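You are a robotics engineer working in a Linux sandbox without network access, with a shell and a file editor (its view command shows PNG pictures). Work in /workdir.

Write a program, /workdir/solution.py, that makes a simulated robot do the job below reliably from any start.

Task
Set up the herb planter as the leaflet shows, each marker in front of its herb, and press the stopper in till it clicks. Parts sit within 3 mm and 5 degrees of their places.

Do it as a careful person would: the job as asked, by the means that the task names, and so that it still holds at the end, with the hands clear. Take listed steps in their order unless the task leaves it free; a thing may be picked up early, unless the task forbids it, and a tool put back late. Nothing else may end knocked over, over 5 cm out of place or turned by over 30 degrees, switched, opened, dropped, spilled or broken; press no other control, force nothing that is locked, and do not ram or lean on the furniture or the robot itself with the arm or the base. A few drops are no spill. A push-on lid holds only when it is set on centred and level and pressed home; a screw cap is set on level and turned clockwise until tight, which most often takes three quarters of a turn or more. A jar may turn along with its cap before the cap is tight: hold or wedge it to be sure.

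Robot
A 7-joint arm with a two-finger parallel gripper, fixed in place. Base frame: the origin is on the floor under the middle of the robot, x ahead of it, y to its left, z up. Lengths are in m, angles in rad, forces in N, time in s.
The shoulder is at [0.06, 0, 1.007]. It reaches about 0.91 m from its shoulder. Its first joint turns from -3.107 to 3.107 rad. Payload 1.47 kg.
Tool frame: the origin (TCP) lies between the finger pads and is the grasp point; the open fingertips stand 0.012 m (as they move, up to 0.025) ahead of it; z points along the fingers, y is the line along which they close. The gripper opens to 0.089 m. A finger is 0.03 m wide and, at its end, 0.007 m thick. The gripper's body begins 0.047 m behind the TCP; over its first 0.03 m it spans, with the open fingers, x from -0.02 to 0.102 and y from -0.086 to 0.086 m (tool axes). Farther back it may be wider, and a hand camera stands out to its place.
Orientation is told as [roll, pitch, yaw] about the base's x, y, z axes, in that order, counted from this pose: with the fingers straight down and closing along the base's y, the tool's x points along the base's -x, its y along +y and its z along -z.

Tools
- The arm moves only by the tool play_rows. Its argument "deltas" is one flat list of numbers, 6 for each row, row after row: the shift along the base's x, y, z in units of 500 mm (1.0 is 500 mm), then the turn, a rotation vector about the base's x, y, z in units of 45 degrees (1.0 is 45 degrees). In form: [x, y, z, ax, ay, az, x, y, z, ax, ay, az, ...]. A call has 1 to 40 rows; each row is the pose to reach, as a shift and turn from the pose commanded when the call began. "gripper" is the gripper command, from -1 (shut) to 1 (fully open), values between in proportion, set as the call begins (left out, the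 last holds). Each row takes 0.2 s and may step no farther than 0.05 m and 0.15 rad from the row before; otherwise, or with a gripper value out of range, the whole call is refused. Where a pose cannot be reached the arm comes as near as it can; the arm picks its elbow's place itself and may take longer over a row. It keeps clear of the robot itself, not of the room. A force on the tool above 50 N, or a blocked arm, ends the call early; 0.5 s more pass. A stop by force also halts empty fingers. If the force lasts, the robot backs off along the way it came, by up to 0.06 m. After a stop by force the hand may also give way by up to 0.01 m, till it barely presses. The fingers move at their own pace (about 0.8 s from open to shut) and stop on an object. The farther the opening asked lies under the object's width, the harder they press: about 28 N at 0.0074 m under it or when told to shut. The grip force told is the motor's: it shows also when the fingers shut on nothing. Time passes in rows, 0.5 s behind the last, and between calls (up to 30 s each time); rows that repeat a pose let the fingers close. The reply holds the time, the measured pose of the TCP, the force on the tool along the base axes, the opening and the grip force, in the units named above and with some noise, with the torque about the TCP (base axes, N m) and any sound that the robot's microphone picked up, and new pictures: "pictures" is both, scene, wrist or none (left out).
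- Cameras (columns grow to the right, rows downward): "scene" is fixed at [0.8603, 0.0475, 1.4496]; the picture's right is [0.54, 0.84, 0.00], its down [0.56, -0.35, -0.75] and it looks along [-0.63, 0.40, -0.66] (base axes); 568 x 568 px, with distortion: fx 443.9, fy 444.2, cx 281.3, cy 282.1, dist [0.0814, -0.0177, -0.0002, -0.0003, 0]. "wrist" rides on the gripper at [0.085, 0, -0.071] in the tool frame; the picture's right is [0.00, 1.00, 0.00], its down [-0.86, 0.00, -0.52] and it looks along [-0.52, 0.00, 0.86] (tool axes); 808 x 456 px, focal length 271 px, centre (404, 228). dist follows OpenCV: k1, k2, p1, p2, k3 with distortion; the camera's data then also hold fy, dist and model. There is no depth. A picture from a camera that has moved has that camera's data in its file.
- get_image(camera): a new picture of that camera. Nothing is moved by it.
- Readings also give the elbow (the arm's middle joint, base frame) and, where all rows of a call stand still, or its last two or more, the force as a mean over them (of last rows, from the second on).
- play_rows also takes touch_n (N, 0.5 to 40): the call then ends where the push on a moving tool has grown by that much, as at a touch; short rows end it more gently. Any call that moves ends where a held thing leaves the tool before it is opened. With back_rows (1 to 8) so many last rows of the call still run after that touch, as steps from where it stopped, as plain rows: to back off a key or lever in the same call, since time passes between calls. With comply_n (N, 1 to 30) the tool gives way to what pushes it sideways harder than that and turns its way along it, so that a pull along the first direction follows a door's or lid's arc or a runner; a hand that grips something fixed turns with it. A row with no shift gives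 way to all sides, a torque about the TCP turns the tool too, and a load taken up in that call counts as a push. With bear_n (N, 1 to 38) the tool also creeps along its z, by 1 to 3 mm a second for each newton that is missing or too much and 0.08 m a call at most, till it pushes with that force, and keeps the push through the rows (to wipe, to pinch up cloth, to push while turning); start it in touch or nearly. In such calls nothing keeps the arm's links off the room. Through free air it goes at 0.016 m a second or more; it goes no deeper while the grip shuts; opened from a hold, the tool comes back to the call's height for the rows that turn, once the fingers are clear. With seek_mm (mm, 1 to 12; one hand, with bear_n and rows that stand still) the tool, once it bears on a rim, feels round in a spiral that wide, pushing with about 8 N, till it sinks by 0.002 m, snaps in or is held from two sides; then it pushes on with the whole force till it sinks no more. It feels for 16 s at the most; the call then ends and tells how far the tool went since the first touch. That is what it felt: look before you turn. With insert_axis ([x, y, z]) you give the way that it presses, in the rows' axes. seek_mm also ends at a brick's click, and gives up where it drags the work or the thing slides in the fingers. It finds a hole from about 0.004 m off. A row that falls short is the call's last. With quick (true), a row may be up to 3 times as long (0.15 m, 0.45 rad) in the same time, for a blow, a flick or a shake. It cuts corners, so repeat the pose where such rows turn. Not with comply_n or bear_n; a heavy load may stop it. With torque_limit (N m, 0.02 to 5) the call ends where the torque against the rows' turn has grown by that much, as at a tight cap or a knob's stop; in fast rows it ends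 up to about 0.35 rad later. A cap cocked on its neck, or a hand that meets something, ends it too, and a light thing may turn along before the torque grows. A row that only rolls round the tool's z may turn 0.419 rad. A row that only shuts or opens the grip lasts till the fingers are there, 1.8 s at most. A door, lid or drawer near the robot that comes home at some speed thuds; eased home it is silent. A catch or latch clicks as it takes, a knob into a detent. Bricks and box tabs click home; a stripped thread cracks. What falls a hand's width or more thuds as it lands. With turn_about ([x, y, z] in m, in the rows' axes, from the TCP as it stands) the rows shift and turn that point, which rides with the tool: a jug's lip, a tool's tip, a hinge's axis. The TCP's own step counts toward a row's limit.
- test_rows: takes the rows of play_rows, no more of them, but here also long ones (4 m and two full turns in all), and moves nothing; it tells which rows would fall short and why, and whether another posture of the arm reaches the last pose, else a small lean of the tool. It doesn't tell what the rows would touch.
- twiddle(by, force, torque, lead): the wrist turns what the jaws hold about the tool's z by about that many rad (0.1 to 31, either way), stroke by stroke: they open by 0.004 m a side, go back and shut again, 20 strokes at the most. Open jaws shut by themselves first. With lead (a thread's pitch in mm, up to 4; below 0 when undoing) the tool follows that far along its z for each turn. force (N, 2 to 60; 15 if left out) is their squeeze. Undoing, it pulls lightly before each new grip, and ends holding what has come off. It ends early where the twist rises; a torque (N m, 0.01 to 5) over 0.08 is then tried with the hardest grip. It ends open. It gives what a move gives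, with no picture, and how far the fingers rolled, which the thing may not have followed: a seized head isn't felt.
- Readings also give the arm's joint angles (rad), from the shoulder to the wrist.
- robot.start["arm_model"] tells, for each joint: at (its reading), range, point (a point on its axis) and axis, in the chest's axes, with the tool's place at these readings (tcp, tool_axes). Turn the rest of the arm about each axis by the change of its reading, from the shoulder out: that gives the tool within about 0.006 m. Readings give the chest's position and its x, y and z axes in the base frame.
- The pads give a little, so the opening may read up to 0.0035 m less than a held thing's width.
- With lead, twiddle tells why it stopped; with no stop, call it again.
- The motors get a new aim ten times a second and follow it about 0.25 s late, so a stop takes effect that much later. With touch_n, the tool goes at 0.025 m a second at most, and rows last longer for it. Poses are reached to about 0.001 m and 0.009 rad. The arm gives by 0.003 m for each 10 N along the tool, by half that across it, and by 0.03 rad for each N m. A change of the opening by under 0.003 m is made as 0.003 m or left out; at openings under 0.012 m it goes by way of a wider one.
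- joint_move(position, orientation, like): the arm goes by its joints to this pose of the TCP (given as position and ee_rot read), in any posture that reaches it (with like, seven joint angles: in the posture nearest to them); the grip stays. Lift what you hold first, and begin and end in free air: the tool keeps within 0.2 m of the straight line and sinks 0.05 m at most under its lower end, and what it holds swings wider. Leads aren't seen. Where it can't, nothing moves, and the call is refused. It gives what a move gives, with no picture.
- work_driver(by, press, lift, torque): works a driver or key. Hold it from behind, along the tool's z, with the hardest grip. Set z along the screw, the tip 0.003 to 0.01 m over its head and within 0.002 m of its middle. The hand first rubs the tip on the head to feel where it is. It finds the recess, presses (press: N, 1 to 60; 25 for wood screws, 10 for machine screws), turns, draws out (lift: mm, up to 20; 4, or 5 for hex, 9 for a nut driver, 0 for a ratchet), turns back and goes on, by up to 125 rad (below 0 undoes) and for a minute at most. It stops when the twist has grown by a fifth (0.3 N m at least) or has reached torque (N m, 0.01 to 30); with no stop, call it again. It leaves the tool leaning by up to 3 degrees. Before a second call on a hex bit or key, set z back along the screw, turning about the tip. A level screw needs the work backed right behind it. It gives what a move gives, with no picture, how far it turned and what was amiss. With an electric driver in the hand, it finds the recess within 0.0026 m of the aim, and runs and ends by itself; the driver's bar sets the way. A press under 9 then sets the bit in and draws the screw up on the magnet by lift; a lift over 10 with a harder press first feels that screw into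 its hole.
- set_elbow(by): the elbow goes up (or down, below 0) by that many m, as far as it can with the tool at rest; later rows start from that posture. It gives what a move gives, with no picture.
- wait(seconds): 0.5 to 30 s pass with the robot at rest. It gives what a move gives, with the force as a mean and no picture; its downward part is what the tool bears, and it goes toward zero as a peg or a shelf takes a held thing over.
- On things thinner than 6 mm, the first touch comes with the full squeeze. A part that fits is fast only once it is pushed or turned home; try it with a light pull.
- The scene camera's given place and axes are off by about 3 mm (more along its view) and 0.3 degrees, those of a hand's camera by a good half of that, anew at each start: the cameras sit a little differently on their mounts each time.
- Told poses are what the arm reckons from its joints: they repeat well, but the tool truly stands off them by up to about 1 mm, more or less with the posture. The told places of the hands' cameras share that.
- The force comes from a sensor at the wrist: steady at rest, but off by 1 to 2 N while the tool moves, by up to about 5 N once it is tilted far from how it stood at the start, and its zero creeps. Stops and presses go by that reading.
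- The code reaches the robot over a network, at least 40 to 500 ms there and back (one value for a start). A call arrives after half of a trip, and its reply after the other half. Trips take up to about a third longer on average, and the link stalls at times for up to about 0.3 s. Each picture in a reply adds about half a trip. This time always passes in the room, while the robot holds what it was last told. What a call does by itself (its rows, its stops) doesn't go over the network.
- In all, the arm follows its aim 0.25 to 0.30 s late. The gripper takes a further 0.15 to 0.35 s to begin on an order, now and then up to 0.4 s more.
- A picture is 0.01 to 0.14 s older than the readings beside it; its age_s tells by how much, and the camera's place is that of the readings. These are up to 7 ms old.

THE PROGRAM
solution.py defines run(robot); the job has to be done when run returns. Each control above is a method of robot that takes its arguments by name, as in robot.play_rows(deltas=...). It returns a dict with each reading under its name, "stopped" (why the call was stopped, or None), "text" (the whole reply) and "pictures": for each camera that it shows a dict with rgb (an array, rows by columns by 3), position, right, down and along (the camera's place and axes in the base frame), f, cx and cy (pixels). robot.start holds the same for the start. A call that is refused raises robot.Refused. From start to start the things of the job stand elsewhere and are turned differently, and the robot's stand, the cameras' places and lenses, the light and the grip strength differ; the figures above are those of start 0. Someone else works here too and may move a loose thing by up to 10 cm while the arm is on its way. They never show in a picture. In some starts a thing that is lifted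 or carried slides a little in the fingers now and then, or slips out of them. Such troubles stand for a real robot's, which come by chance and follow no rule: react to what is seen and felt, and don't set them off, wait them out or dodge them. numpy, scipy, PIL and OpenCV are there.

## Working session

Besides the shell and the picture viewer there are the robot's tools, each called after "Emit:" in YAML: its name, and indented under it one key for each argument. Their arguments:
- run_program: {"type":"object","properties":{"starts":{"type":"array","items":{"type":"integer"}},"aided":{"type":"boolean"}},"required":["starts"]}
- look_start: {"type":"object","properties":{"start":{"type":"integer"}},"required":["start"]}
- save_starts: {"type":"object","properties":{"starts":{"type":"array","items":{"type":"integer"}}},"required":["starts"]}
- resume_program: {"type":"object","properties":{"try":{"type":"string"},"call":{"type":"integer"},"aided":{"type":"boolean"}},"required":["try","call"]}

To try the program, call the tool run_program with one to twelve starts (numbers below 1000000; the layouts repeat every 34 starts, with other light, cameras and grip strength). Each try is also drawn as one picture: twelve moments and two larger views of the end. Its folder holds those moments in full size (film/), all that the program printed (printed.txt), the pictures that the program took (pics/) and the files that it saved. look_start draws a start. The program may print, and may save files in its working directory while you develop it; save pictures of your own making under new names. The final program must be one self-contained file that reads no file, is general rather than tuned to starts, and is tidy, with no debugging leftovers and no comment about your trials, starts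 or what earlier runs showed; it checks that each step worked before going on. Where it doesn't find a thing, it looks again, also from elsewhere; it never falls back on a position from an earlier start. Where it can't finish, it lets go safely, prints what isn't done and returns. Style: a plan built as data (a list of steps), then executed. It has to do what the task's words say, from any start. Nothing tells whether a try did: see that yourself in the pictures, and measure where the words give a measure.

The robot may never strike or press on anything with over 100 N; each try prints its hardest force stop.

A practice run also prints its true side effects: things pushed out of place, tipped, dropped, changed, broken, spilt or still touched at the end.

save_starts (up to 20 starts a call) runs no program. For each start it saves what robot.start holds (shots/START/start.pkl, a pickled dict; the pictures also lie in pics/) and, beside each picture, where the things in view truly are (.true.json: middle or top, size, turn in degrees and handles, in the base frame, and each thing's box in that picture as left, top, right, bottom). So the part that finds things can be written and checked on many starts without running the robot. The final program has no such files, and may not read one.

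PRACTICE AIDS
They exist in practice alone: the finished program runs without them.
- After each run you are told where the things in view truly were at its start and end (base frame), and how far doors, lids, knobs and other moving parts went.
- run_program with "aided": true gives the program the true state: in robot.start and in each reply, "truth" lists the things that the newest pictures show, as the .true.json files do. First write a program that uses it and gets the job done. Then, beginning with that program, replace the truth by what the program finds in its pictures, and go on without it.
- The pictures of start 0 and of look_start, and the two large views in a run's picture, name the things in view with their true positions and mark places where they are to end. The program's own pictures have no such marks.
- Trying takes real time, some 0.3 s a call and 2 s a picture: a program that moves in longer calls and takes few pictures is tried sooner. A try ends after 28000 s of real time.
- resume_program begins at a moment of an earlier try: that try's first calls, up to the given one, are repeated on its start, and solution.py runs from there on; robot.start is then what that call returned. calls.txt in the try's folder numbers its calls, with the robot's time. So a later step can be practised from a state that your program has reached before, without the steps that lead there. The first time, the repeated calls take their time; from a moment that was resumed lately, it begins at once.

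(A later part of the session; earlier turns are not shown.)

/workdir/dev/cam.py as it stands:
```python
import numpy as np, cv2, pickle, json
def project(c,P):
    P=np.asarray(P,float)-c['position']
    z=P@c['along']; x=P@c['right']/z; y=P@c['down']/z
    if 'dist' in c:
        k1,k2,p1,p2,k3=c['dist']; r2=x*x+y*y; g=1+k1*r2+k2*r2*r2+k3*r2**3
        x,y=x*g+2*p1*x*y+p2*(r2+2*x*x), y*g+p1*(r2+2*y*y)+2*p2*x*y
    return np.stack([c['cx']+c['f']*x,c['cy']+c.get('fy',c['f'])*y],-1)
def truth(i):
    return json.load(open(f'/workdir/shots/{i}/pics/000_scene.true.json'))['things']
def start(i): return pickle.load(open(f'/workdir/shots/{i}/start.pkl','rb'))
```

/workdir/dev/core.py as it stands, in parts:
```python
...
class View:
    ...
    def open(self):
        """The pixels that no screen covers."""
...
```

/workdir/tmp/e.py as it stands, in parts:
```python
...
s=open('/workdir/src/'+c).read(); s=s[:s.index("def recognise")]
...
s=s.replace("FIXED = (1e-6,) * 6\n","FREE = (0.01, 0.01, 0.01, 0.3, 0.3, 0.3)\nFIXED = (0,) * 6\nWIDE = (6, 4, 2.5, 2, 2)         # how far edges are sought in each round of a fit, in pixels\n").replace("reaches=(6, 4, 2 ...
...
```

```bash
cd /workdir && sed -n 330,660p src/f_job.py
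```

```text
        """A part's seat in the planter's frame."""
        return pose((*self.fitted[step.host][:2, 3], step.seat[2]) if step.host else step.seat)

    def best_seat(self, step, held, width):
        """The part just above its seat, spun as suits the hand."""
        short = short_by(step, held, width)
        if short > step.depth - 0.003:
            return NO_WAY
        seat = raised(self.planter @ self.seat_of(step), short + 0.002)
        watched = apply(self.planter, DECK.outline[::5, :3] + (0, 0, 0.060))
        return self.best_of(step, [(0, seat @ spin) for spin in spins(step.model)], held, width + LET_GO, watched)

    def bare_places(self, step):
        """A few places within easy reach where the table is bare enough for this part."""
        bearing, ranked = polar(self.planter)[1], []
        for radius in (0.36, 0.42, 0.48, 0.54):
            for offset in np.linspace(-1, 1, 17):
                place = from_polar(radius, bearing + offset, TABLE_Z, 0)[:3, 3]
                disc = grid(place, min(step.model.size, 0.07) + 0.03, 0.01)
                bare = np.any([np.all(view.shows(disc, 'table'), 0) for view in self.overview]
                              + [solid.distance(disc) < 0.02 for solid in self.vacated], 0).mean()
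                room = gaps(place[None] + 0.02 * UP, self.solids([step.name]), 0.2).min()
                if bare > 0.9 and room > 0.04:
                    ranked.append((10 * bare + 8 * room - 4 * abs(radius - 0.48), pose(place)))
        return [T[:3, 3] for _, T in distinct(ranked, 0.1)[:3]]

    def best_stop(self, step, held, width, places):
        """The part on the table: upright if it can be, else on its side with its top towards the arm."""
        choices = []
        for place in places:
            outwards = pose((*place[:2], 0), (0, 0, polar(pose(place))[1] - np.pi / 2))
            lying = [outwards @ yawed(turn) @ resting(step.model, np.pi / 2, TABLE_Z) for turn in (-0.5, 0, 0.5)]
            choices += [(4, T @ spin) for T in lying if step.model is not DECK for spin in spins(step.model)]
            choices += [(0, outwards @ pose((0, 0, TABLE_Z), (0, 0, turn))) for turn in np.arange(12) * np.pi / 6
                        if not step.rest]
        return self.best_of(step, choices, held, width + LET_GO, np.array(places))

    def choose_grasp(self, step, destination):
        """The width, hold, opening and pose of the part that suit both the taking and the destination, or None."""
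        best = NO_WAY
        for cost, grip, held in sorted(((cost, grip, held) for grip in step.grips for cost, held in grip.holds()),
                                       key=by_score):
            putting = None
            for spare, extra in SPARES:
                if cost + extra + (putting or 0) < best[0]:
                    taking, part = self.best_pick(step, held, grip.width + spare)
                    if cost + extra + taking < best[0]:
                        putting = destination(step, held, grip.width)[0] if putting is None else putting
                        best = min(best, (cost + extra + taking + putting, (grip.width, held, grip.width + spare, part)),
                                   key=by_score)
        return best[1]


# ---------------------------------------------------------------- handling the parts

STEADY = (0.0001, 0.0001, 0.0001, 0.001, 0.001, 0.001)
SLID = (0.0001, 0.0001, 0.004, 0.001, 0.001, 0.001)
SWUNG = (0.001, 0.0002, 0.004, 0.003, 0.12, 0.003)
SLIDES = (0, 0.003, 0.006, 0.010, 0.014, 0.019, 0.025)
FEELERS = [np.zeros(3), np.zeros(3), *(0.001 * spokes(4)), *(0.002 * spokes(6))]     # aims around a hole, in turn


class Assembler(Planner):
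    """Carries out the steps of the plan."""

    def __init__(self, robot):
        super().__init__(robot)
        self.width = 0.0         # the opening at which the load was gripped
        self.done = set()        # names of the steps that are done and checked

    def approach(self, step, held, part):
        """Lowers the open hand around a part, looking on the way.  None, if the part has been moved."""
        tips = apply(part @ inverse(held), hand_points(round(self.arm.opening, 3)))[:, 2].min()
        above = extent(placed(step.model.solids, part))[1] + 0.012 - tips
        self.travel(raised(part @ inverse(held), max(CARRY_Z - tips, above)))
        for height in (above, 0) if CARRY_Z - tips > above + 0.012 else (0,):
            seen = recognise([self.look()], step.model, part, 0.13, self.solids([step.name]))
            if not seen:
                self.lose(step.name)
                return None
            self.note(step, seen.pose)
            if apart(seen.pose, part) > 0.012 or norm(turn_of(seen.pose @ inverse(part))) > 0.2:
                return None
            part = seen.pose
            grasp = part @ inverse(held)
            self.arm.move(raised(grasp, self.arm.tool[2, 3] - grasp[2, 3]))
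            self.arm.lower(self.arm.tool[2, 3] - grasp[2, 3] - height, 4, 0.003)
            if self.arm.tool[2, 3] - grasp[2, 3] > height + 0.003:
                self.failed.append(grasp)
                raise Trouble(f'the hand met something on its way to the {step.name}')
        return part

    def pick(self, step):
        """Takes a part so that it can go straight into its seat, or failing that, so that it can be put down better."""
        for _ in range(4):
            self.find(step)
            grasp = self.choose_grasp(step, self.best_seat)
            if not grasp:
                places = self.bare_places(step)
                grasp = places and self.choose_grasp(step, partial(self.best_stop, places=places))
            if not grasp:
                self.lose(step.name)
                raise Trouble(f'the {step.name} cannot be reached')
            width, held, opening, part = grasp
            self.arm.set_opening(opening)
            part = self.approach(step, held, part)
            if part is not None:
                return self.grip(step, width, part)
            self.back_off()
        raise Trouble(f'the {step.name} does not stay in one place')

    def grip(self, step, width, part):
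        """Shuts the fingers on a part, measures how it sits in them and lifts it."""
        opening = self.arm.opening
        self.arm.set_opening(0)
        seen = fit([self.look()], step.model, part, (0.002, 0.002, 0.0003, 0.002, 0.002, 0.03),
                   others=self.solids([step.name]))
        if abs(self.arm.opening - width) > 0.004 or seen.quality < 0.3:
            self.arm.set_opening(opening)
            self.failed.append(self.arm.tool)
            raise Trouble(f'the fingers missed the {step.name}')
        self.vacated += placed(step.model.solids, self.loose.pop(step.name))
        self.load, self.held, self.width = step, inverse(self.arm.tool) @ seen.pose, self.arm.opening
        self.back_off()

    def emptied(self):
        return self.arm.opening < 0.55 * self.width

    def track_load(self, view):
        """Updates the held part's pose in the fingers, if the picture shows that it has slid."""
        if self.emptied():
            raise Trouble(f'the {self.load.name} slipped out')
        model, tool, others = self.load.model, self.arm.tool, self.solids()
        part = tool @ self.held
        pads = pose(apply(tool, (0, 0, fingertip(self.arm.opening) - 0.008)), (0, 0, heading_of(tool)))
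        quality = fit([view], model, part, STEADY, pads, others, (2, 2)).quality
        for freedom, enough, gain in ((SLID, 0.85, 0.12), (SWUNG, 0.6, 0.2)):
            if quality < enough:
                best = max((fit([view], model, raised(part, -slide), freedom, pads, others)
                            for slide in SLIDES), key=lambda seen: seen.quality)
                if best.quality > max(quality + gain, 0.5):
                    self.held, quality = inverse(tool) @ best.pose, best.quality

    def watch(self, step):
        """Takes a picture with the part over its seat, and updates where both of them are."""
        before, view = self.planter, self.look()
        self.track_load(view)
        if step.model is not DECK and (not self.track_planter(view) or apart(before, self.planter) > 0.01):
            self.back_off()
            self.view_planter()
            raise Trouble('the planter is not where it was')
        if step.host:
            self.inspect(STEPS[step.host], [view])

    def misfit(self, step, spin):
        """The held part's pose, counted from its seat."""
        return inverse(self.planter @ self.seat_of(step) @ spin) @ self.arm.tool @ self.held

    def line_up(self, step, spin, offset):
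        """Brings the held part to an offset from its seat, by what the pictures show."""
        points = step.model.outline[:, :3]
        for _ in range(4):
            self.arm.move(self.planter @ self.seat_of(step) @ spin @ pose(offset) @ inverse(self.held), 0.5)
            self.watch(step)
            errors = apply(self.misfit(step, spin), points) - points - offset
            if norm(errors[:, :2]).max() < max(0.55 * step.play, 0.0008):
                return

    def insert(self, step, spin):
        """Lowers the held part into its hole, feeling around if it stands on the rim."""
        hover = max(step.depth + 0.004, step.hover)
        for aim in FEELERS:
            self.line_up(step, spin, aim + hover * UP)
            short = short_by(step, self.held, self.arm.opening)
            self.arm.lower(self.misfit(step, spin)[2, 3] - short + 0.002, 5)
            height = self.misfit(step, spin)[2, 3]
            if height < short + (0.0035 if step.snaps else 0.0025):
                return
            self.arm.rise(max(hover - height, 0.003))
        self.back_off()
        self.set_down()
        raise Trouble(f'the {step.name} does not go in')

    def place(self, step):
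        """Puts the held part in its seat."""
        if step.model is DECK:
            self.view_planter(0.19)
        goal = self.best_seat(step, self.held, self.arm.opening)[1]
        if goal is None:
            self.set_down()
            raise Trouble(f'the {step.name} needs another grip')
        spin = yawed(heading_of(inverse(self.planter) @ goal))
        self.travel(raised(goal, CARRY_Z - goal[2, 3]) @ inverse(self.held))
        self.watch(step)
        self.insert(step, spin)
        if step.snaps and short_by(step, self.held, self.arm.opening) == 0:
            self.arm.push(28)
        self.fitted[step.name] = self.seat_of(step) @ spin
        self.let_go()

    def press(self, step):
        """Presses a seated part home with the tips of the shut fingers."""
        top = self.planter @ raised(self.fitted[step.name], extent(step.model.solids)[1])
        choices = []
        for tilt in TILTS[np.abs(TILTS) < 0.4]:
            tips = inverse(pitched(tilt) @ DOWN @ pose((0.015 * np.sign(tilt) * (abs(tilt) > 0.01), 0, -fingertip(0))))
            cost, T = self.best_of(step, [(5 * abs(tilt), top @ spin) for spin in spins(step.model)], tips, 0, top[None, :3, 3])
            choices += [(cost, T @ inverse(tips))] if T is not None else []
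        if not choices:
            raise Trouble(f'the {step.name} cannot be reached')
        tool = min(choices, key=by_score)[1]
        self.arm.set_opening(0)
        self.travel(raised(tool, 0.05))
        self.arm.lower(0.045, 4)
        self.arm.push(36)
        self.back_off()

    def set_down(self):
        """Puts the held part on a bare place of the table."""
        step = self.load
        places = self.bare_places(step)
        goal = self.best_stop(step, self.held, self.arm.opening, places)[1] if places else None
        if goal is None:
            raise Trouble(f'there is no place to put the {step.name} down')
        lift = CARRY_Z - TABLE_Z
        self.travel(raised(goal, lift) @ inverse(self.held))
        self.track_load(self.look())
        self.arm.move(raised(goal, lift) @ inverse(self.held))
        self.arm.lower(lift + 0.003, 3)
        self.note(step, goal)
        self.let_go()

    def let_go(self):
        self.load = None
        self.arm.set_opening(self.arm.opening + LET_GO)
        self.back_off()

    def back_off(self):
        """Takes the hand, with what it holds, straight up and out from among the parts."""
        points = apply(self.arm.tool, self.moving_points())
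        low = points[points[:, 2] < TABLE_Z + 0.15]
        if len(low):
            near = [solid for solid in self.solids() if solid.distance(low).min() < 0.04]
            tops = [extent([solid])[1] + 0.012 for solid in near]
            lift = max([CARRY_Z] + [top for top in tops if top < TABLE_Z + 0.16]) - low[:, 2].min()
            if lift > 0.001:
                self.arm.rise(lift)

    def recover(self):
        """Finds out whether the part is still held after a trouble, and gets the hand into free air."""
        self.arm.hold(3)
        if self.load and self.emptied():
            step, part, self.load = self.load, self.arm.tool @ self.held, None
            self.lost[step.name] = part[:3, 3]
            seat = equivalent(step.model, self.planter @ self.seat_of(step), part)
            if norm((seat - part)[:2, 3]) < 0.02:
                self.fitted[step.name] = inverse(self.planter) @ seat
            self.arm.set_opening(self.width + LET_GO)
        self.back_off()
        self.arm.lift_elbow()

    def complete(self, step):
        """Does what remains to be done of a step, and checks the result."""
        self.arm.lift_elbow()
        if step.name not in self.fitted:
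            if not self.load:
                self.pick(step)
            self.arm.clicked = False
            self.place(step)
        view = self.look()
        if step.model is not DECK:
            self.track_planter(view)
        if not self.confirm(step, [view]):
            self.lost[step.name] = (self.planter @ self.fitted.pop(step.name))[:3, 3]
            raise Trouble(f'the {step.name} is not in its seat')
        if step.snaps and not self.arm.clicked:
            self.press(step)
            if not self.arm.clicked:
                raise Trouble(f'the {step.name} did not click')
        self.failed.clear()
        self.done.add(step.name)

    def review(self):
        """Looks the finished planter over from two sides, and strikes off what is not in its seat."""
        views = [self.view_planter(0.19)]
        views.append(self.look_at(apply(self.planter, [step.seat[:2] + (0.09,) for step in PLAN]), 0.19, STEPS, views))
        for step in PLAN:
            if not step.model.hollow and not self.confirm(step, views):
                self.done.discard(step.name)

    def persist(self, action, *arguments, attempts=8):
        """Does something, recovering from troubles and trying again."""
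        for attempt in range(attempts):
            try:
                if attempt:
                    self.recover()
                return action(*arguments)
            except Trouble:
                if attempt == attempts - 1:
                    raise

    def withdraw(self):
        """Puts down whatever is still held, and takes the hand well clear."""
        if self.load:
            try:
                self.persist(lambda: self.load and self.set_down(), attempts=2)
            except Trouble:
                self.arm.lower(0.3, 3, 0.003)
                self.let_go()
        self.back_off()
        radius, bearing, height, twist = polar(self.arm.tool)[:4]
        self.travel(from_polar(np.clip(radius, 0.35, 0.5), bearing, max(height, TABLE_Z + 0.25), twist))


def run(robot):
    job = Assembler(robot)
    try:
        for stage in (job.survey, job.calibrate, job.orient_planter):
            job.persist(stage, attempts=4)
        for step in PLAN:
            job.persist(job.complete, step)
        job.persist(job.review, attempts=2)
    except Trouble as trouble:
        print('Gave up:', trouble)
    try:
        job.withdraw()
    except Trouble as trouble:
        print('The hand could not withdraw:', trouble)
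    missing = [step.name for step in PLAN if step.name not in job.done]
    print('Not done: ' + ', '.join(missing) if missing else 'The herb planter is set up.')
```

```bash
cd /workdir && cat src/z_debug.py src/z_drop.py; cat dev/replay.py dev/sub.py dev/ev.sh dev/step.sh; ls dev runs | head -120
```

```text
# ---- debugging
import time as _time, pickle as _pickle, traceback as _tb
np.set_printoptions(precision=1, suppress=True, linewidth=220)
_LOUD = False
_LOG = open('log.txt', 'w')
_S = {'calls': 0, 'pics': 0, 'truth': {}, 't': 0, 'job': None}
_TN = {'float': 'water level float', 'deck': 'planter deck', 'rosemary seedling': 'rosemary seedling', 'basil seedling': 'purple basil seedling',
       'thyme seedling': 'golden thyme seedling', 'stopper': 'filler stopper', 'planter': 'green herb planter'}
def _log(*a, loud=False):
    a = [x.split('; the commanded')[0] if isinstance(x, str) else x for x in a]
    print('[c%d p%d t%.0f]' % (_S['calls'], _S['pics'], _S['t']), *a, file=_LOG, flush=True)
    if loud: print('[c%d p%d]' % (_S['calls'], _S['pics']), *a)
def _p(T): return None if T is None else '%s h%.1f l%.1f' % (T[:3, 3] * 1000, np.degrees(heading_of(T)), np.degrees(min(lean_of(T), np.pi - lean_of(T))))
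def _e(T): return None if T is None else '%s r%s' % (T[:3, 3] * 1000, np.degrees(turn_of(T)))
def _name(m):
    for k, s in STEPS.items():
        if s.model is m: return k
    return 'planter' if m is PLANTER else 'leaflet'
def _true(name, near):
    n = 'planting cup' if name.endswith('cup') else _TN.get(name, name)
    c = [t for t in _S['truth'] if t['name'] == n]
    if not c: return ''
    t = min(c, key=lambda t: norm(np.array(t['centre']) - near[:3, 3]))
    h = t['size'][2] / 2
    return 'TRUE d%s yaw %s tilt %s' % ((np.array(t['centre']) - apply(near, (0, 0, h))) * 1000, t['yaw'], t['tilt'])
def _wrap(cls, name, fn):
    old = getattr(cls, name) if cls else globals()[name]
    new = lambda *a, **k: fn(old, *a, **k)
    setattr(cls, name, new) if cls else globals().__setitem__(name, new)
def _take(old, self, r):
    _S['j'] = np.round(r['joint angles'], 2).tolist(), r['elbow'][2]
    if 'time' in r: _S['t'] = r['time']
    if r is not self.robot.start: _S['calls'] += 1
    if r.get('pictures'):
        _S['pics'] += 1
        _S['truth'] = r.get('truth') or {}
    old(self, r)
    if r.get('pictures') and _S['job'] is not None:
        j = _S['job']
        _pickle.dump(dict(tool=self.tool, opening=self.opening, mount=j.mount, tint=j.tint, planter=j.planter, leaflet=j.leaflet, loose=dict(j.loose), fitted=dict(j.fitted),
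                          load=j.load and j.load.name, held=j.held, truth=r.get('truth'), cams={k: {a: b for a, b in v.items() if a != 'rgb'} for k, v in r['pictures'].items()}), _ST); _ST.flush()
    if r.get('truth'):
        _watch(self, r['truth'])
    if r['stopped'] or 'heard' in r['text']:
        _log('   stop:', r['stopped'], [l for l in r['text'].split('\n') if 'heard' in l], 'F', r['force'], 'w', r['gripper_width'], _p(self.tool))
    return r
_LAST = {}
def _watch(arm, truth):
    j = _S['job']
    load = j and j.load and ('planting cup' if j.load.name.endswith('cup') else _TN.get(j.load.name, j.load.name))
    if not load: _LAST.pop('hand', None)
    cand = [t for t in truth if t['name'] == load]
    if cand:
        if 'hand' not in _LAST: _LAST['hand'] = dict(held=j.held, w=arm.opening, d=None)
        H = _LAST['hand']; exp = apply(arm.tool @ H['held'], (0, 0, cand[0]['size'][2] / 2))
        t = min(cand, key=lambda t: norm(t['centre'] - exp)); d = (t['centre'] - exp) * 1000
        if H['d'] is None: H['d'], H['tilt'] = d, t['tilt']
        if arm.opening < H['w'] + 0.003 and (norm(d - H['d']) > 2.2 or abs(t['tilt'] - H['tilt']) > 1):
            _log('   truly slid', load, (d - H['d']) @ yawed(heading_of(arm.tool))[:3, :3], 'tilt', t['tilt'], 'w', arm.opening, loud=_LOUD); H['d'], H['tilt'] = d, t['tilt']
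    for t in truth:
        c = np.array(t['centre'])
        if t['name'] == load or (j and j.load is None and norm(c - arm.tool[:3, 3]) < 0.07): _LAST.pop(t['name'], None)
        elif t['name'] != 'planting cup':
            if t['name'] in _LAST and norm(c - _LAST[t['name']]) > 0.004: _log('   truly moved', t['name'], (c - _LAST[t['name']]) * 1000, 'tilt', t['tilt'], 'yaw', t['yaw'], loud=_LOUD)
            _LAST[t['name']] = c
_ST = open('states.pkl', 'wb')
_wrap(Arm, 'take', _take)
def _fit(old, views, model, start, freedom=LEVEL, *a, **k):
    f = old(views, model, start, freedom, *a, **k)
    _log('      fit', _name(model), len(views), 'q%.2f n%d' % (f.quality, f.points), _p(f.pose), 'd', _e(inverse(start) @ f.pose), _true(_name(model), f.pose))
    return f
_wrap(None, 'fit', _fit)
def _search(old, views, model, *a, **k):
    t = _time.time(); r = old(views, model, *a, **k)
    _log('      search', _name(model), len(views), ['%.2f %s' % (s, _p(T)) for s, T in r], '%.1fs' % (_time.time() - t))
    return r
_wrap(None, 'search', _search)
def _show(fmt):
    def fn(old, self, *a, **k):
        t = _time.time(); r = old(self, *a, **k); _log('  ', old.__name__, fmt(self, r, *a, **k), '%.1fs' % (_time.time() - t)); return r
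    return fn
_wrap(Bench, 'calibrate', _show(lambda s, r: (_e(s.mount), turn_of(s.mount) * 1000)))
_wrap(Bench, 'travel', _show(lambda s, r, g: (_p(g), _S['j'])))
_wrap(Bench, 'orient_planter', _show(lambda s, r: _p(s.planter)))
_wrap(Arm, 'lower', _show(lambda s, r, d, f, *a: ('%.1f' % (d * 1000), f, _p(s.tool), r['force'])))
_wrap(Arm, 'set_opening', _show(lambda s, r, o: (o, s.opening)))
_wrap(Planner, 'choose_grasp', _show(lambda s, r, st, d: (st.name, None) if not r else (st.name, r[0], round(r[2], 3), _p(r[3] @ inverse(r[1])), np.round(polar(r[3] @ inverse(r[1])), 2).tolist(), _e(inverse(r[1])))))
_wrap(Assembler, 'line_up', _show(lambda s, r, st, spin, o: _e(s.misfit(st, spin))))
_wrap(Bench, 'inspect', _show(lambda s, r, st, v: (st.name, r, len(v), _e(inverse(pose(st.seat) @ yawed(heading_of(s.fitted[st.name]))) @ s.fitted[st.name]))))
_wrap(Bench, 'pick_out', _show(lambda s, r, st, *a: (st.name, r, _p(s.loose.get(st.name)))))
_wrap(Planner, 'bare_places', _show(lambda s, r, st: [np.round(p * 1000).tolist() for p in r]))
_wrap(Assembler, 'press', _show(lambda s, r, st: s.arm.clicked))
_wrap(Arm, 'push', _show(lambda s, r, f: (f, s.clicked, _p(s.tool))))
_wrap(Arm, 'lift_elbow', _show(lambda s, r: (_S['j'], _p(s.tool))))
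def _track(old, self, view):
    h = self.held; r = old(self, view)
    if h is not self.held: _log('   SLID', self.load.name, _e(inverse(h) @ self.held), loud=_LOUD)
    return r
_wrap(Assembler, 'track_load', _track)
def _do(old, self, step):
    _log('== ', step.name); return old(self, step)
_wrap(Assembler, 'complete', _do)
def _rev(old, self):
    _log('==  review'); return old(self)
_wrap(Assembler, 'review', _rev)
def _init(old, self, robot):
    old(self, robot); _S['job'] = self
_wrap(Bench, '__init__', _init)
def _tr(self, *a):
    Exception.__init__(self, *a); _log('TROUBLE', *a, [f.name for f in _tb.extract_stack()[-12:-1] if f.name[0] not in '_<' and f.name != 'fn'][-3:], loud=_LOUD)
Trouble.__init__ = _tr


# ---- drop harness
_DROP = dict(rng=None, armed=False, seen=set(), p=0.5, only=None)
def _place(old, self, step):
    D = _DROP
    if D['rng'] is None: D['rng'] = np.random.default_rng(int(abs(self.arm.robot.start['pictures']['wrist']['rgb'].astype(int).sum())))
    if step.name not in D['seen']:
        D['seen'].add(step.name)
        D['armed'] = D['rng'].random() < D['p'] and (not D['only'] or any(k in step.name for k in D['only']))
    return old(self, step)
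_wrap(Assembler, 'place', _place)
def _play(old, self, start, poses, **o):
    D = _DROP; j = _S['job']
    if D['armed'] and j.load and len(poses) > 5 and not o:
        D['armed'] = False
        k = int(D['rng'].integers(1, len(poses) - 3))
        old(self, start, poses[:k])
        old(self, poses[k - 1], poses[k:k + 4], gripper=float(2 * (self.opening + 0.012) / FULL_OPENING - 1))
        old(self, self.tool, [self.tool] * 5, gripper=-1.0)
        _log('DROPPED', j.load.name, 'at', _p(self.tool @ j.held), 'planter frame', apply(inverse(j.planter), self.tool[:3, 3]) * 1000)
        return dict(stopped='dropped by the harness')
    return old(self, start, poses, **o)
_wrap(Arm, 'play', _play)
def _persist(old, self, action, *a, **k):
    try: return old(self, action, *a, **k)
    except Trouble:
        if not a or not isinstance(a[0], Step) or a[0].name == 'deck' or self.load: raise
        _log('FAILED', a[0].name, loud=True)
_wrap(Assembler, 'persist', _persist)
from core import *
from draw import overlay
from sheet import grid as sgrid
import pickle,glob,os,sys
np.set_printoptions(precision=2,suppress=True,linewidth=200)
def rundir(r): return sorted(glob.glob('/workdir/runs/%s*'%r))[0] if not os.path.isdir(str(r)) else r
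def states(r):
    d=rundir(r); f=open(d+'/states.pkl','rb'); o=[None,None]
    try:
        while True: o.append(pickle.load(f))
    except EOFError: pass
    files=sorted(glob.glob(d+'/pics/*_wrist.png')); k=1
    for s in o[2:]:
        if 'wrist' in s['cams']: s['file']=files[k]; k+=1
    return o
class Fake:
    def __init__(s): s.start=pickle.load(open('/workdir/shots/0/start.pkl','rb'))
def job_at(s):
    j=Assembler(Fake()); j.arm.tool=s['tool']; j.arm.opening=s['opening']
    for k in ('mount','tint','planter','leaflet','held'): setattr(j,k,s[k])
    j.loose=dict(s['loose']); j.fitted=dict(s['fitted']); j.load=STEPS.get(s['load'])
    return j
def view(s,tint=None):
    j=job_at(s)
    if tint is not None: j.tint=tint
    return j.view_of(dict(s['cams']['wrist'],rgb=cv2.imread(s['file'])[:,:,::-1].copy()))
def P(T): return '%s h%.1f l%.1f'%(T[:3,3]*1000,np.degrees(heading_of(T)),np.degrees(lean_of(T)))
def E(T): return '%s r%s'%(T[:3,3]*1000,np.degrees(turn_of(T)))
def sub(f,a,b,n=1):
    f='/workdir/src/'+f
    s=open(f).read(); assert s.count(a)>=1,(f,a); open(f,'w').write(s.replace(a,b) if n==0 else s.replace(a,b,n))
#!/bin/bash
# events of runs
for d in /workdir/runs/$1*; do echo "## $(basename $d): $(tail -n 1 $d/printed.txt | cut -c1-150)"; grep -E "${2:-TROUBLE|DROPPED|FAILED|pick_out|truly moved}" $d/log.txt | grep -v "by the harness" | sed 's/ t[0-9]*\] */] /; s/ \+/ /g; s/stopped in row//' | cut -c1-${W:-170}; done
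#!/bin/bash
# usage: step.sh run name [exclude]
f=$(ls -d /workdir/runs/$1*|head -1)/log.txt
awk -v n="$2" '/== /{on=index($0,n)>0} on' $f | grep -v "${3:-zzzz}" | sed 's/the force on the tool changed by as much as was asked; the commanded pose now lies on the row.s line, as far as the tool came//; s/ t[0-9]*\] */] /; s/ \+/ /g; s/ l0.0 / /' | cut -c1-${W:-170}
dev:
base.py
cam.py
core.py
data.py
dims.py
draw.py
ev.sh
meas.py
mk.sh
py
replay.py
sheet.py
stat.py
step.sh
sub.py

runs:
003_start7
004_start26
005_start2
006_start2
007_start2
008_start2
009_start8
010_start7
011_start34
011_start35
011_start36
012_start37
012_start50
012_start60
012_start61
012_start64
012_start65
012_start66
013_start7
014_start7
015_start7
016_start100
016_start101
016_start102
016_start103
016_start104
016_start105
017_start100
017_start102
017_start105
018_start100
019_start102
019_start105
019_start106
019_start107
019_start108
019_start110
020_start111
020_start112
020_start113
020_start114
```

```bash
cd /workdir && for d in runs/01[1-9]*; do [ -f $d/log.txt ] && grep -H -E "truly slid|truly moved|slipped|left the|leaves|thud|DROPPED" $d/log.txt | sed 's/runs\///; s/\/log.txt//; s/ \+/ /g' | cut -c1-210 | head -8; done | head -70
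```

```text
016_start100:[c168 p59 t457] truly slid purple basil seedling [ 8.7 -27.5 -156.8] tilt 0 w 0.0243
016_start100:[c168 p59 t457] stop: stopped in row 23: the held thing left the tool; the commanded pose is now the measured one ['heard: thud'] F [0.0, -0.8, 0.2] w 0.0243 [455.7 272.6 963.2] h170.2 l0.3
016_start100:[c168 p59 t457] TROUBLE a move was stopped: stopped in row 23: the held thing left the tool; the commanded pose is now the measured one ['do', 'place', 'travel', 'follow']
016_start102:[c218 p78 t568] stop: stopped in row 11: the held thing left the tool; the commanded pose is now the measured one [] F [-0.3, -0.1, -0.6] w 0.0264 [418.2 555.4 925.3] h-42.8 l13.8
016_start102:[c218 p78 t568] TROUBLE a move was stopped: stopped in row 11: the held thing left the tool; the commanded pose is now the measured one ['do', 'pick', 'approach', 'travel', 'follow']
016_start104:[c262 p90 t783] truly slid basil marker [ 0.7 -0.3 -2.7] tilt 0 w 0.04
017_start100:[c226 p76 t605] truly slid basil marker [ 0.2 -0.8 -5.2] tilt 0 w 0.0399
017_start100:[c246 p82 t652] truly slid thyme marker [ 0.6 -1.4 -4.8] tilt 0 w 0.0399
017_start102:[c61 p24 t150] stop: stopped in row 12: the held thing left the tool [] F [0.2, -0.3, 0.0] w 0.0 [291.3 416.1 814.1] h-173.6 l0.2
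017_start102:[c61 p24 t150] TROUBLE a move was stopped: stopped in row 12: the held thing left the tool ['pick', 'grip', 'back_off', 'rise']
017_start102:[c245 p79 t706] truly slid rosemary marker [-0.1 0.6 -3.1] tilt 20 w 0.0068
017_start102:[c246 p79 t712] truly slid rosemary marker [ 1.8 -0.2 0.5] tilt 48 w 0.0068
017_start102:[c247 p79 t714] truly slid rosemary marker [ 0.7 -0.1 0.1] tilt 50 w 0.0068
017_start102:[c251 p81 t723] truly slid rosemary marker [2.1 2. 0.5] tilt 50 w 0.0068
017_start102:[c257 p83 t739] truly slid rosemary marker [ 0.2 -3. -5.2] tilt 51 w 0.0068
017_start102:[c259 p84 t743] truly slid rosemary marker [ 83.5 -6.7 -263.8] tilt 180 w 0.0
017_start105:[c178 p60 t510] truly slid golden thyme seedling [-1. -2. -0.2] tilt 0 w 0.0357
019_start102:[c210 p70 t607] truly slid rosemary marker [ 0.3 -0.6 -5.3] tilt 0 w 0.04
019_start102:[c235 p77 t668] truly slid basil marker [ 0.1 0.4 -4.1] tilt 0 w 0.04
019_start105:[c205 p68 t624] truly slid rosemary marker [-2.2 -0.6 -0.6] tilt 0 w 0.04
019_start105:[c246 p80 t733] truly slid thyme marker [-1.3 -2.2 0.7] tilt 0 w 0.04
019_start105:[c289 p94 t855] truly slid filler stopper [0.3 0.6 2.7] tilt 1 w 0.0315
019_start107:[c162 p54 t473] truly slid purple basil seedling [-2.3 -0.1 -0.4] tilt 0 w 0.0359
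019_start107:[c182 p60 t544] truly slid golden thyme seedling [-0.6 0.8 -5.8] tilt 0 w 0.0353
019_start107:[c226 p74 t658] truly slid basil marker [-0.9 -0.9 -2. ] tilt 0 w 0.0399
019_start107:[c246 p80 t709] truly slid thyme marker [-1.8 -0.4 -3.4] tilt 0 w 0.0399
019_start108:[c148 p49 t413] truly slid purple basil seedling [ -73.2 18.3 -117.6] tilt 0 w 0.0105
019_start108:[c148 p49 t413] stop: stopped in row 10: the held thing left the tool ['heard: thud'] F [-0.7, 0.4, 0.3] w 0.0105 [195.7 481.1 923.4] h1.7 l0.3
019_start108:[c148 p49 t413] TROUBLE a move was stopped: stopped in row 10: the held thing left the tool ['complete', 'place', 'travel', 'follow']
019_start108:[c219 p71 t633] truly slid rosemary marker [-0.4 -0.8 -3.4] tilt 0 w 0.0402
019_start108:[c262 p84 t726] truly slid thyme marker [-1. -1.9 -1.2] tilt 0 w 0.0402
019_start110:[c174 p56 t511] truly slid golden thyme seedling [-0.7 -0.1 -4.4] tilt 0 w 0.0353
019_start110:[c199 p64 t574] truly slid rosemary marker [ 0.3 -0. -3.7] tilt 0 w 0.0399
```

```bash
cd /workdir && cat shots/0/pics/*wrist*.true.json 2>/dev/null | head -c 1500; ls shots | wc -l; ls shots/0 shots/0/pics; cat dev/data.py | head -40
```

```text
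{"time_s": 0.0, "things": [{"name": "green herb planter", "centre": [0.294, 0.528, 0.772], "size": [0.27, 0.115, 0.065], "yaw": 5.0, "tilt": 0, "foot_top_z": [0.74, 0.805], "box": [565, 0, 766, 183]}, {"name": "water level float", "centre": [0.569, 0.481, 0.784], "size": [0.022, 0.022, 0.089], "yaw": -30.0, "tilt": 0, "foot_top_z": [0.74, 0.829], "box": [532, 239, 566, 279]}, {"name": "planter deck", "centre": [0.287, 0.366, 0.757], "size": [0.27, 0.115, 0.034], "yaw": 7.0, "tilt": 0, "foot_top_z": [0.74, 0.774], "box": [454, 0, 564, 166]}, {"name": "planting cup", "centre": [-0.001, 0.341, 0.766], "size": [0.056, 0.053, 0.052], "yaw": -147.0, "tilt": 0, "foot_top_z": [0.74, 0.792]}, {"name": "rosemary seedling", "centre": [-0.108, 0.591, 0.791], "size": [0.036, 0.036, 0.102], "yaw": -26.0, "tilt": 0, "foot_top_z": [0.74, 0.842]}, {"name": "rosemary marker", "centre": [0.636, 0.545, 0.762], "size": [0.04, 0.007, 0.036], "yaw": 93.0, "tilt": 0, "foot_top_z": [0.744, 0.78], "box": [558, 278, 587, 291]}, {"name": "planting cup", "centre": [0.065, 0.741, 0.766], "size": [0.056, 0.053, 0.052], "yaw": 93.0, "tilt": 0, "foot_top_z": [0.74, 0.792]}, {"name": "purple basil seedling", "centre": [0.04, 0.479, 0.791], "size": [0.036, 0.036, 0.102], "yaw": -168.0, "tilt": 0, "foot_top_z": [0.74, 0.842]}, {"name": "basil marker", "centre": [0.644, 0.413, 0.762], "size": [0.04, 0.007, 0.036], "yaw": 93.0, "tilt": 0, "foot_top_z": [0.744, 0.78], "box": [484, 282, 509, 294]}, {"name": "planti34
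shots/0:
pics
start.pkl

shots/0/pics:
000_scene.json
000_scene.png
000_scene.true.json
000_wrist.json
000_wrist.png
000_wrist.true.json
import sys,glob,pickle,json,numpy as np,cv2
sys.path.insert(0,'/workdir/dev')
from cam import *
def survey_sets():
    o={}
    for d in sorted(glob.glob('/workdir/runs/01[12]_start*')):
        n=int(d.split('start')[-1]); s=pickle.load(open(d+'/start.pkl','rb'))
        o[n]=dict(start=s,views=[pickle.load(open(d+'/s%d.pkl'%k,'rb'))['pictures']['wrist'] for k in range(4)],truth=s['truth'])
    return o
```

```bash
cd /workdir && W=150 dev/ev.sh 020 "fell short|DROPPED|FAILED" | awk '!/fell short/ || c++%6==0' | head -60; python3 -c "
import pickle;s=pickle.load(open('shots/0/start.pkl','rb'));print(s['arm_model']['range'])"
```

```text
## 020_start111: KeyError: 'basil seedling'
[c42 p17] DROPPED float at [505.2 397.1 857.3] h131.2 l0.1 planter frame [110.4 -56.4 206.6]
[c176 p57] DROPPED basil cup at [350.3 619. 856.8] h-149.5 l0.2 planter frame [-132.2 66.7 181.2]
[c230 p72] DROPPED thyme cup at [354.8 628.5 857.6] h-92.3 l0.2 planter frame [-129.6 77.9 180.1]
[c512 p178] FAILED basil seedling
[c535 p178] FAILED thyme seedling
[c558 p178] FAILED rosemary marker
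## 020_start112: Not done: deck, rosemary cup, basil cup, thyme cup, rosemary seedling, basil seedling, thyme seedling, rosemary marker, basil marker, thyme marker, fi
[c53 p19] DROPPED deck at [ 392.8 -120.3 888.4] h-78.9 l0.2 planter frame [ 39.9 -138.9 188.7]
## 020_start113: KeyError: 'rosemary marker'
[c91 p33] DROPPED rosemary cup at [330.1 533.9 856.9] h-95.7 l0.3 planter frame [-140.9 5.2 178.7]
[c227 p87] DROPPED basil cup at [381.1 475.9 857.2] h-6.0 l0.1 planter frame [-65.7 -11.5 180. ]
[c326 p119] DROPPED basil seedling at [367.7 394.5 856.9] h-6.9 l0.2 planter frame [-27.1 -84. 184.3]
[c397 p140] DROPPED rosemary marker at [536.7 153.5 857.5] h26.9 l0.2 planter frame [ 251.2 -174.3 161.6]
[c451 p160] TROUBLE the arm fell short of its aim ['look_at', 'travel', 'follow']
[c618 p233] FAILED rosemary marker
[c632 p236] DROPPED basil marker at [471.7 218.7 856.9] h67.0 l0.1 planter frame [ 159.7 -162.4 160.9]
[c978 p378] FAILED basil marker
[c1035 p395] DROPPED stopper at [510.3 362.3 856.6] h157.7 l0.2 planter frame [107.2 -23.2 149.8]
## 020_start114: Not done: basil cup, thyme cup, rosemary seedling, basil seedling, thyme seedling, rosemary marker, basil marker, thyme marker, filler neck, stopper
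[c90 p33] DROPPED rosemary cup at [387.9 556.2 856.5] h-118.5 l0.1 planter frame [-98.2 11. 178.3]
[c146 p52] DROPPED basil cup at [273.1 657.3 857.7] h-104.8 l0.2 planter frame [-251.1 4.6 181.5]
[c208 p69] TROUBLE the arm fell short of its aim ['look_at', 'travel', 'follow']
[c235 p75] FAILED basil cup
[c248 p75] TROUBLE the arm fell short of its aim ['approach', 'travel', 'follow']
[c273 p75] FAILED thyme cup
[c284 p77] TROUBLE the arm fell short of its aim ['place', 'travel', 'follow']
[c309 p77] TROUBLE the arm fell short of its aim ['place', 'travel', 'follow']
[[-3.05433, 3.05433], [-2.02458, 2.05949], [-3.05433, 3.05433], [-0.05236, 3.15905], [-3.05433, 3.05433], [-1.65806, 3.10669], [-3.05433, 3.05433]]
```

```bash
cd /workdir && grep -E "travel|TROUBLE|lift_elbow|stop:" runs/020_start114/log.txt | awk -F'[c ]' '$2>=150 && $2<=250' | sed 's/ \+/ /g' | cut -c1-200 | head -32
```

```text
[c151 p53 t440] travel ('[178.4 629. 960. ] h-70.7 l0.0', ([0.9, 0.76, 0.82, 1.18, -0.54, 1.41, -0.26], 1.1951)) 4.0s
[c153 p54 t446] travel ('[273.1 527.3 960. ] h8.0 l0.0', ([0.3, 0.64, 1.18, 1.61, -0.61, 1.31, -1.71], 1.2311)) 4.0s
[c155 p55 t454] travel ('[164.2 631.5 897.5] h20.6 l0.0', ([0.79, 0.91, 1.02, 1.29, -0.76, 1.35, -1.72], 1.166)) 5.3s
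[c157 p56 t462] travel ('[222.4 619.1 897.5] h-104.7 l0.0', ([0.88, 0.75, 0.66, 1.3, -0.46, 1.24, 0.24], 1.1919)) 5.4s
[c159 p57 t466] travel ('[-20.5 634.9 897.5] h-82.8 l0.0', ([1.2, 0.78, 0.76, 1.31, -0.54, 1.25, 0.29], 1.1879)) 3.1s
[c162 p58 t501] travel ('[ 99.9 674. 888.7] h-75.1 l19.1', ([1.12, 0.74, 0.66, 1.42, -0.83, 1.04, 0.16], 1.196)) 2.4s
[c174 p61 t537] travel ('[356.2 317.1 894.4] h79.4 l15.0', ([0.63, 0.09, 0.1, 2.14, 0.22, 1.09, 2.36], 1.2939)) 24.3s
[c177 p62 t547] stop: stopped in row 23: the force on the tool changed by as much as was asked [] F [-0.4, 0.0, 0.9] w 0.0532 [356. 316.8 777.2] h79.4 l15.1
[c179 p62 t553] TROUBLE the basil cup needs another grip ['persist', 'complete', 'place']
[c180 p62 t555] lift_elbow (([0.63, 0.1, 0.1, 2.14, 0.22, 1.08, 2.36], 1.293), '[355.7 317.1 886.8] h79.4 l15.1') 0.0s
[c180 p62 t555] lift_elbow (([0.63, 0.1, 0.1, 2.14, 0.22, 1.08, 2.36], 1.293), '[355.7 317.1 886.8] h79.4 l15.1') 0.0s
[c183 p62 t569] travel ('[351.3 306.3 879.6] h-100.6 l54.0', ([2.14, -0.83, -1.65, 2.42, -3.07, -0.14, 1.92], 1.2031)) 9.3s
[c185 p63 t577] travel ('[363.5 306.9 960. ] h-134.7 l0.0', ([1.61, 0.76, -1.36, 1.62, -2.39, -1.39, 2.5], 1.2118)) 5.0s
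[c187 p64 t582] travel ('[233.5 436.9 960. ] h-111.7 l0.0', ([1.85, 0.84, -1.26, 1.39, -2.34, -1.46, 2.57], 1.1902)) 2.6s
[c190 p65 t588] TROUBLE the arm fell short of its aim ['look_at', 'travel', 'follow']
[c192 p65 t591] lift_elbow (([1.83, 1.12, -1.71, 1.67, -2.03, -1.65, 3.07], 1.1429), '[299.4 363.2 958.3] h-169.7 l0.5') 1.0s
[c193 p65 t592] lift_elbow (([1.83, 1.12, -1.71, 1.67, -2.03, -1.65, 3.07], 1.1429), '[299.4 363.2 958.3] h-169.7 l0.5') 0.9s
[c194 p65 t594] travel ('[363.5 371.9 960. ] h-159.2 l0.0', ([1.56, 1.09, -1.57, 1.38, -2.04, -1.66, 2.94], 1.1431)) 1.9s
[c196 p66 t599] travel ('[233.5 436.9 960. ] h-111.7 l0.0', ([1.89, 0.95, -1.42, 1.41, -2.2, -1.54, 2.48], 1.17)) 2.8s
[c199 p67 t606] TROUBLE the arm fell short of its aim ['look_at', 'travel', 'follow']
[c201 p67 t608] lift_elbow (([1.83, 1.11, -1.7, 1.66, -2.04, -1.65, 3.07], 1.144), '[299.6 363.9 958.4] h-169.3 l0.2') 0.9s
[c202 p67 t610] lift_elbow (([1.83, 1.11, -1.7, 1.66, -2.04, -1.65, 3.07], 1.144), '[299.6 363.9 958.4] h-169.3 l0.2') 0.9s
[c203 p67 t612] travel ('[363.5 371.9 960. ] h-159.2 l0.0', ([1.56, 1.09, -1.56, 1.37, -2.04, -1.66, 2.94], 1.142)) 2.2s
[c205 p68 t617] travel ('[233.5 436.9 960. ] h-111.7 l0.0', ([1.89, 0.95, -1.42, 1.42, -2.2, -1.54, 2.47], 1.171)) 3.2s
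[c208 p69 t623] TROUBLE the arm fell short of its aim ['look_at', 'travel', 'follow']
[c210 p69 t626] lift_elbow (([1.83, 1.11, -1.71, 1.67, -2.03, -1.65, 3.06], 1.1432), '[299. 363.3 958.3] h-169.5 l0.7') 1.0s
[c211 p69 t627] lift_elbow (([1.83, 1.11, -1.71, 1.67, -2.03, -1.65, 3.06], 1.1432), '[299. 363.3 958.3] h-169.5 l0.6') 1.0s
[c212 p69 t630] travel ('[363.5 371.9 960. ] h-159.2 l0.0', ([1.55, 1.09, -1.56, 1.36, -2.05, -1.66, 2.95], 1.143)) 2.0s
[c214 p70 t635] travel ('[233.5 436.9 960. ] h-111.7 l0.0', ([1.89, 0.95, -1.42, 1.42, -2.21, -1.54, 2.48], 1.1718)) 3.3s
[c217 p71 t641] TROUBLE the arm fell short of its aim ['look_at', 'travel', 'follow']
[c219 p71 t644] lift_elbow (([1.83, 1.11, -1.71, 1.67, -2.04, -1.64, 3.06], 1.1441), '[299.6 363.2 958.3] h-169.3 l0.7') 0.9s
[c220 p71 t645] lift_elbow (([1.83, 1.11, -1.71, 1.67, -2.04, -1.64, 3.06], 1.1441), '[299.6 363.2 958.3] h-169.3 l0.7') 1.1s
```

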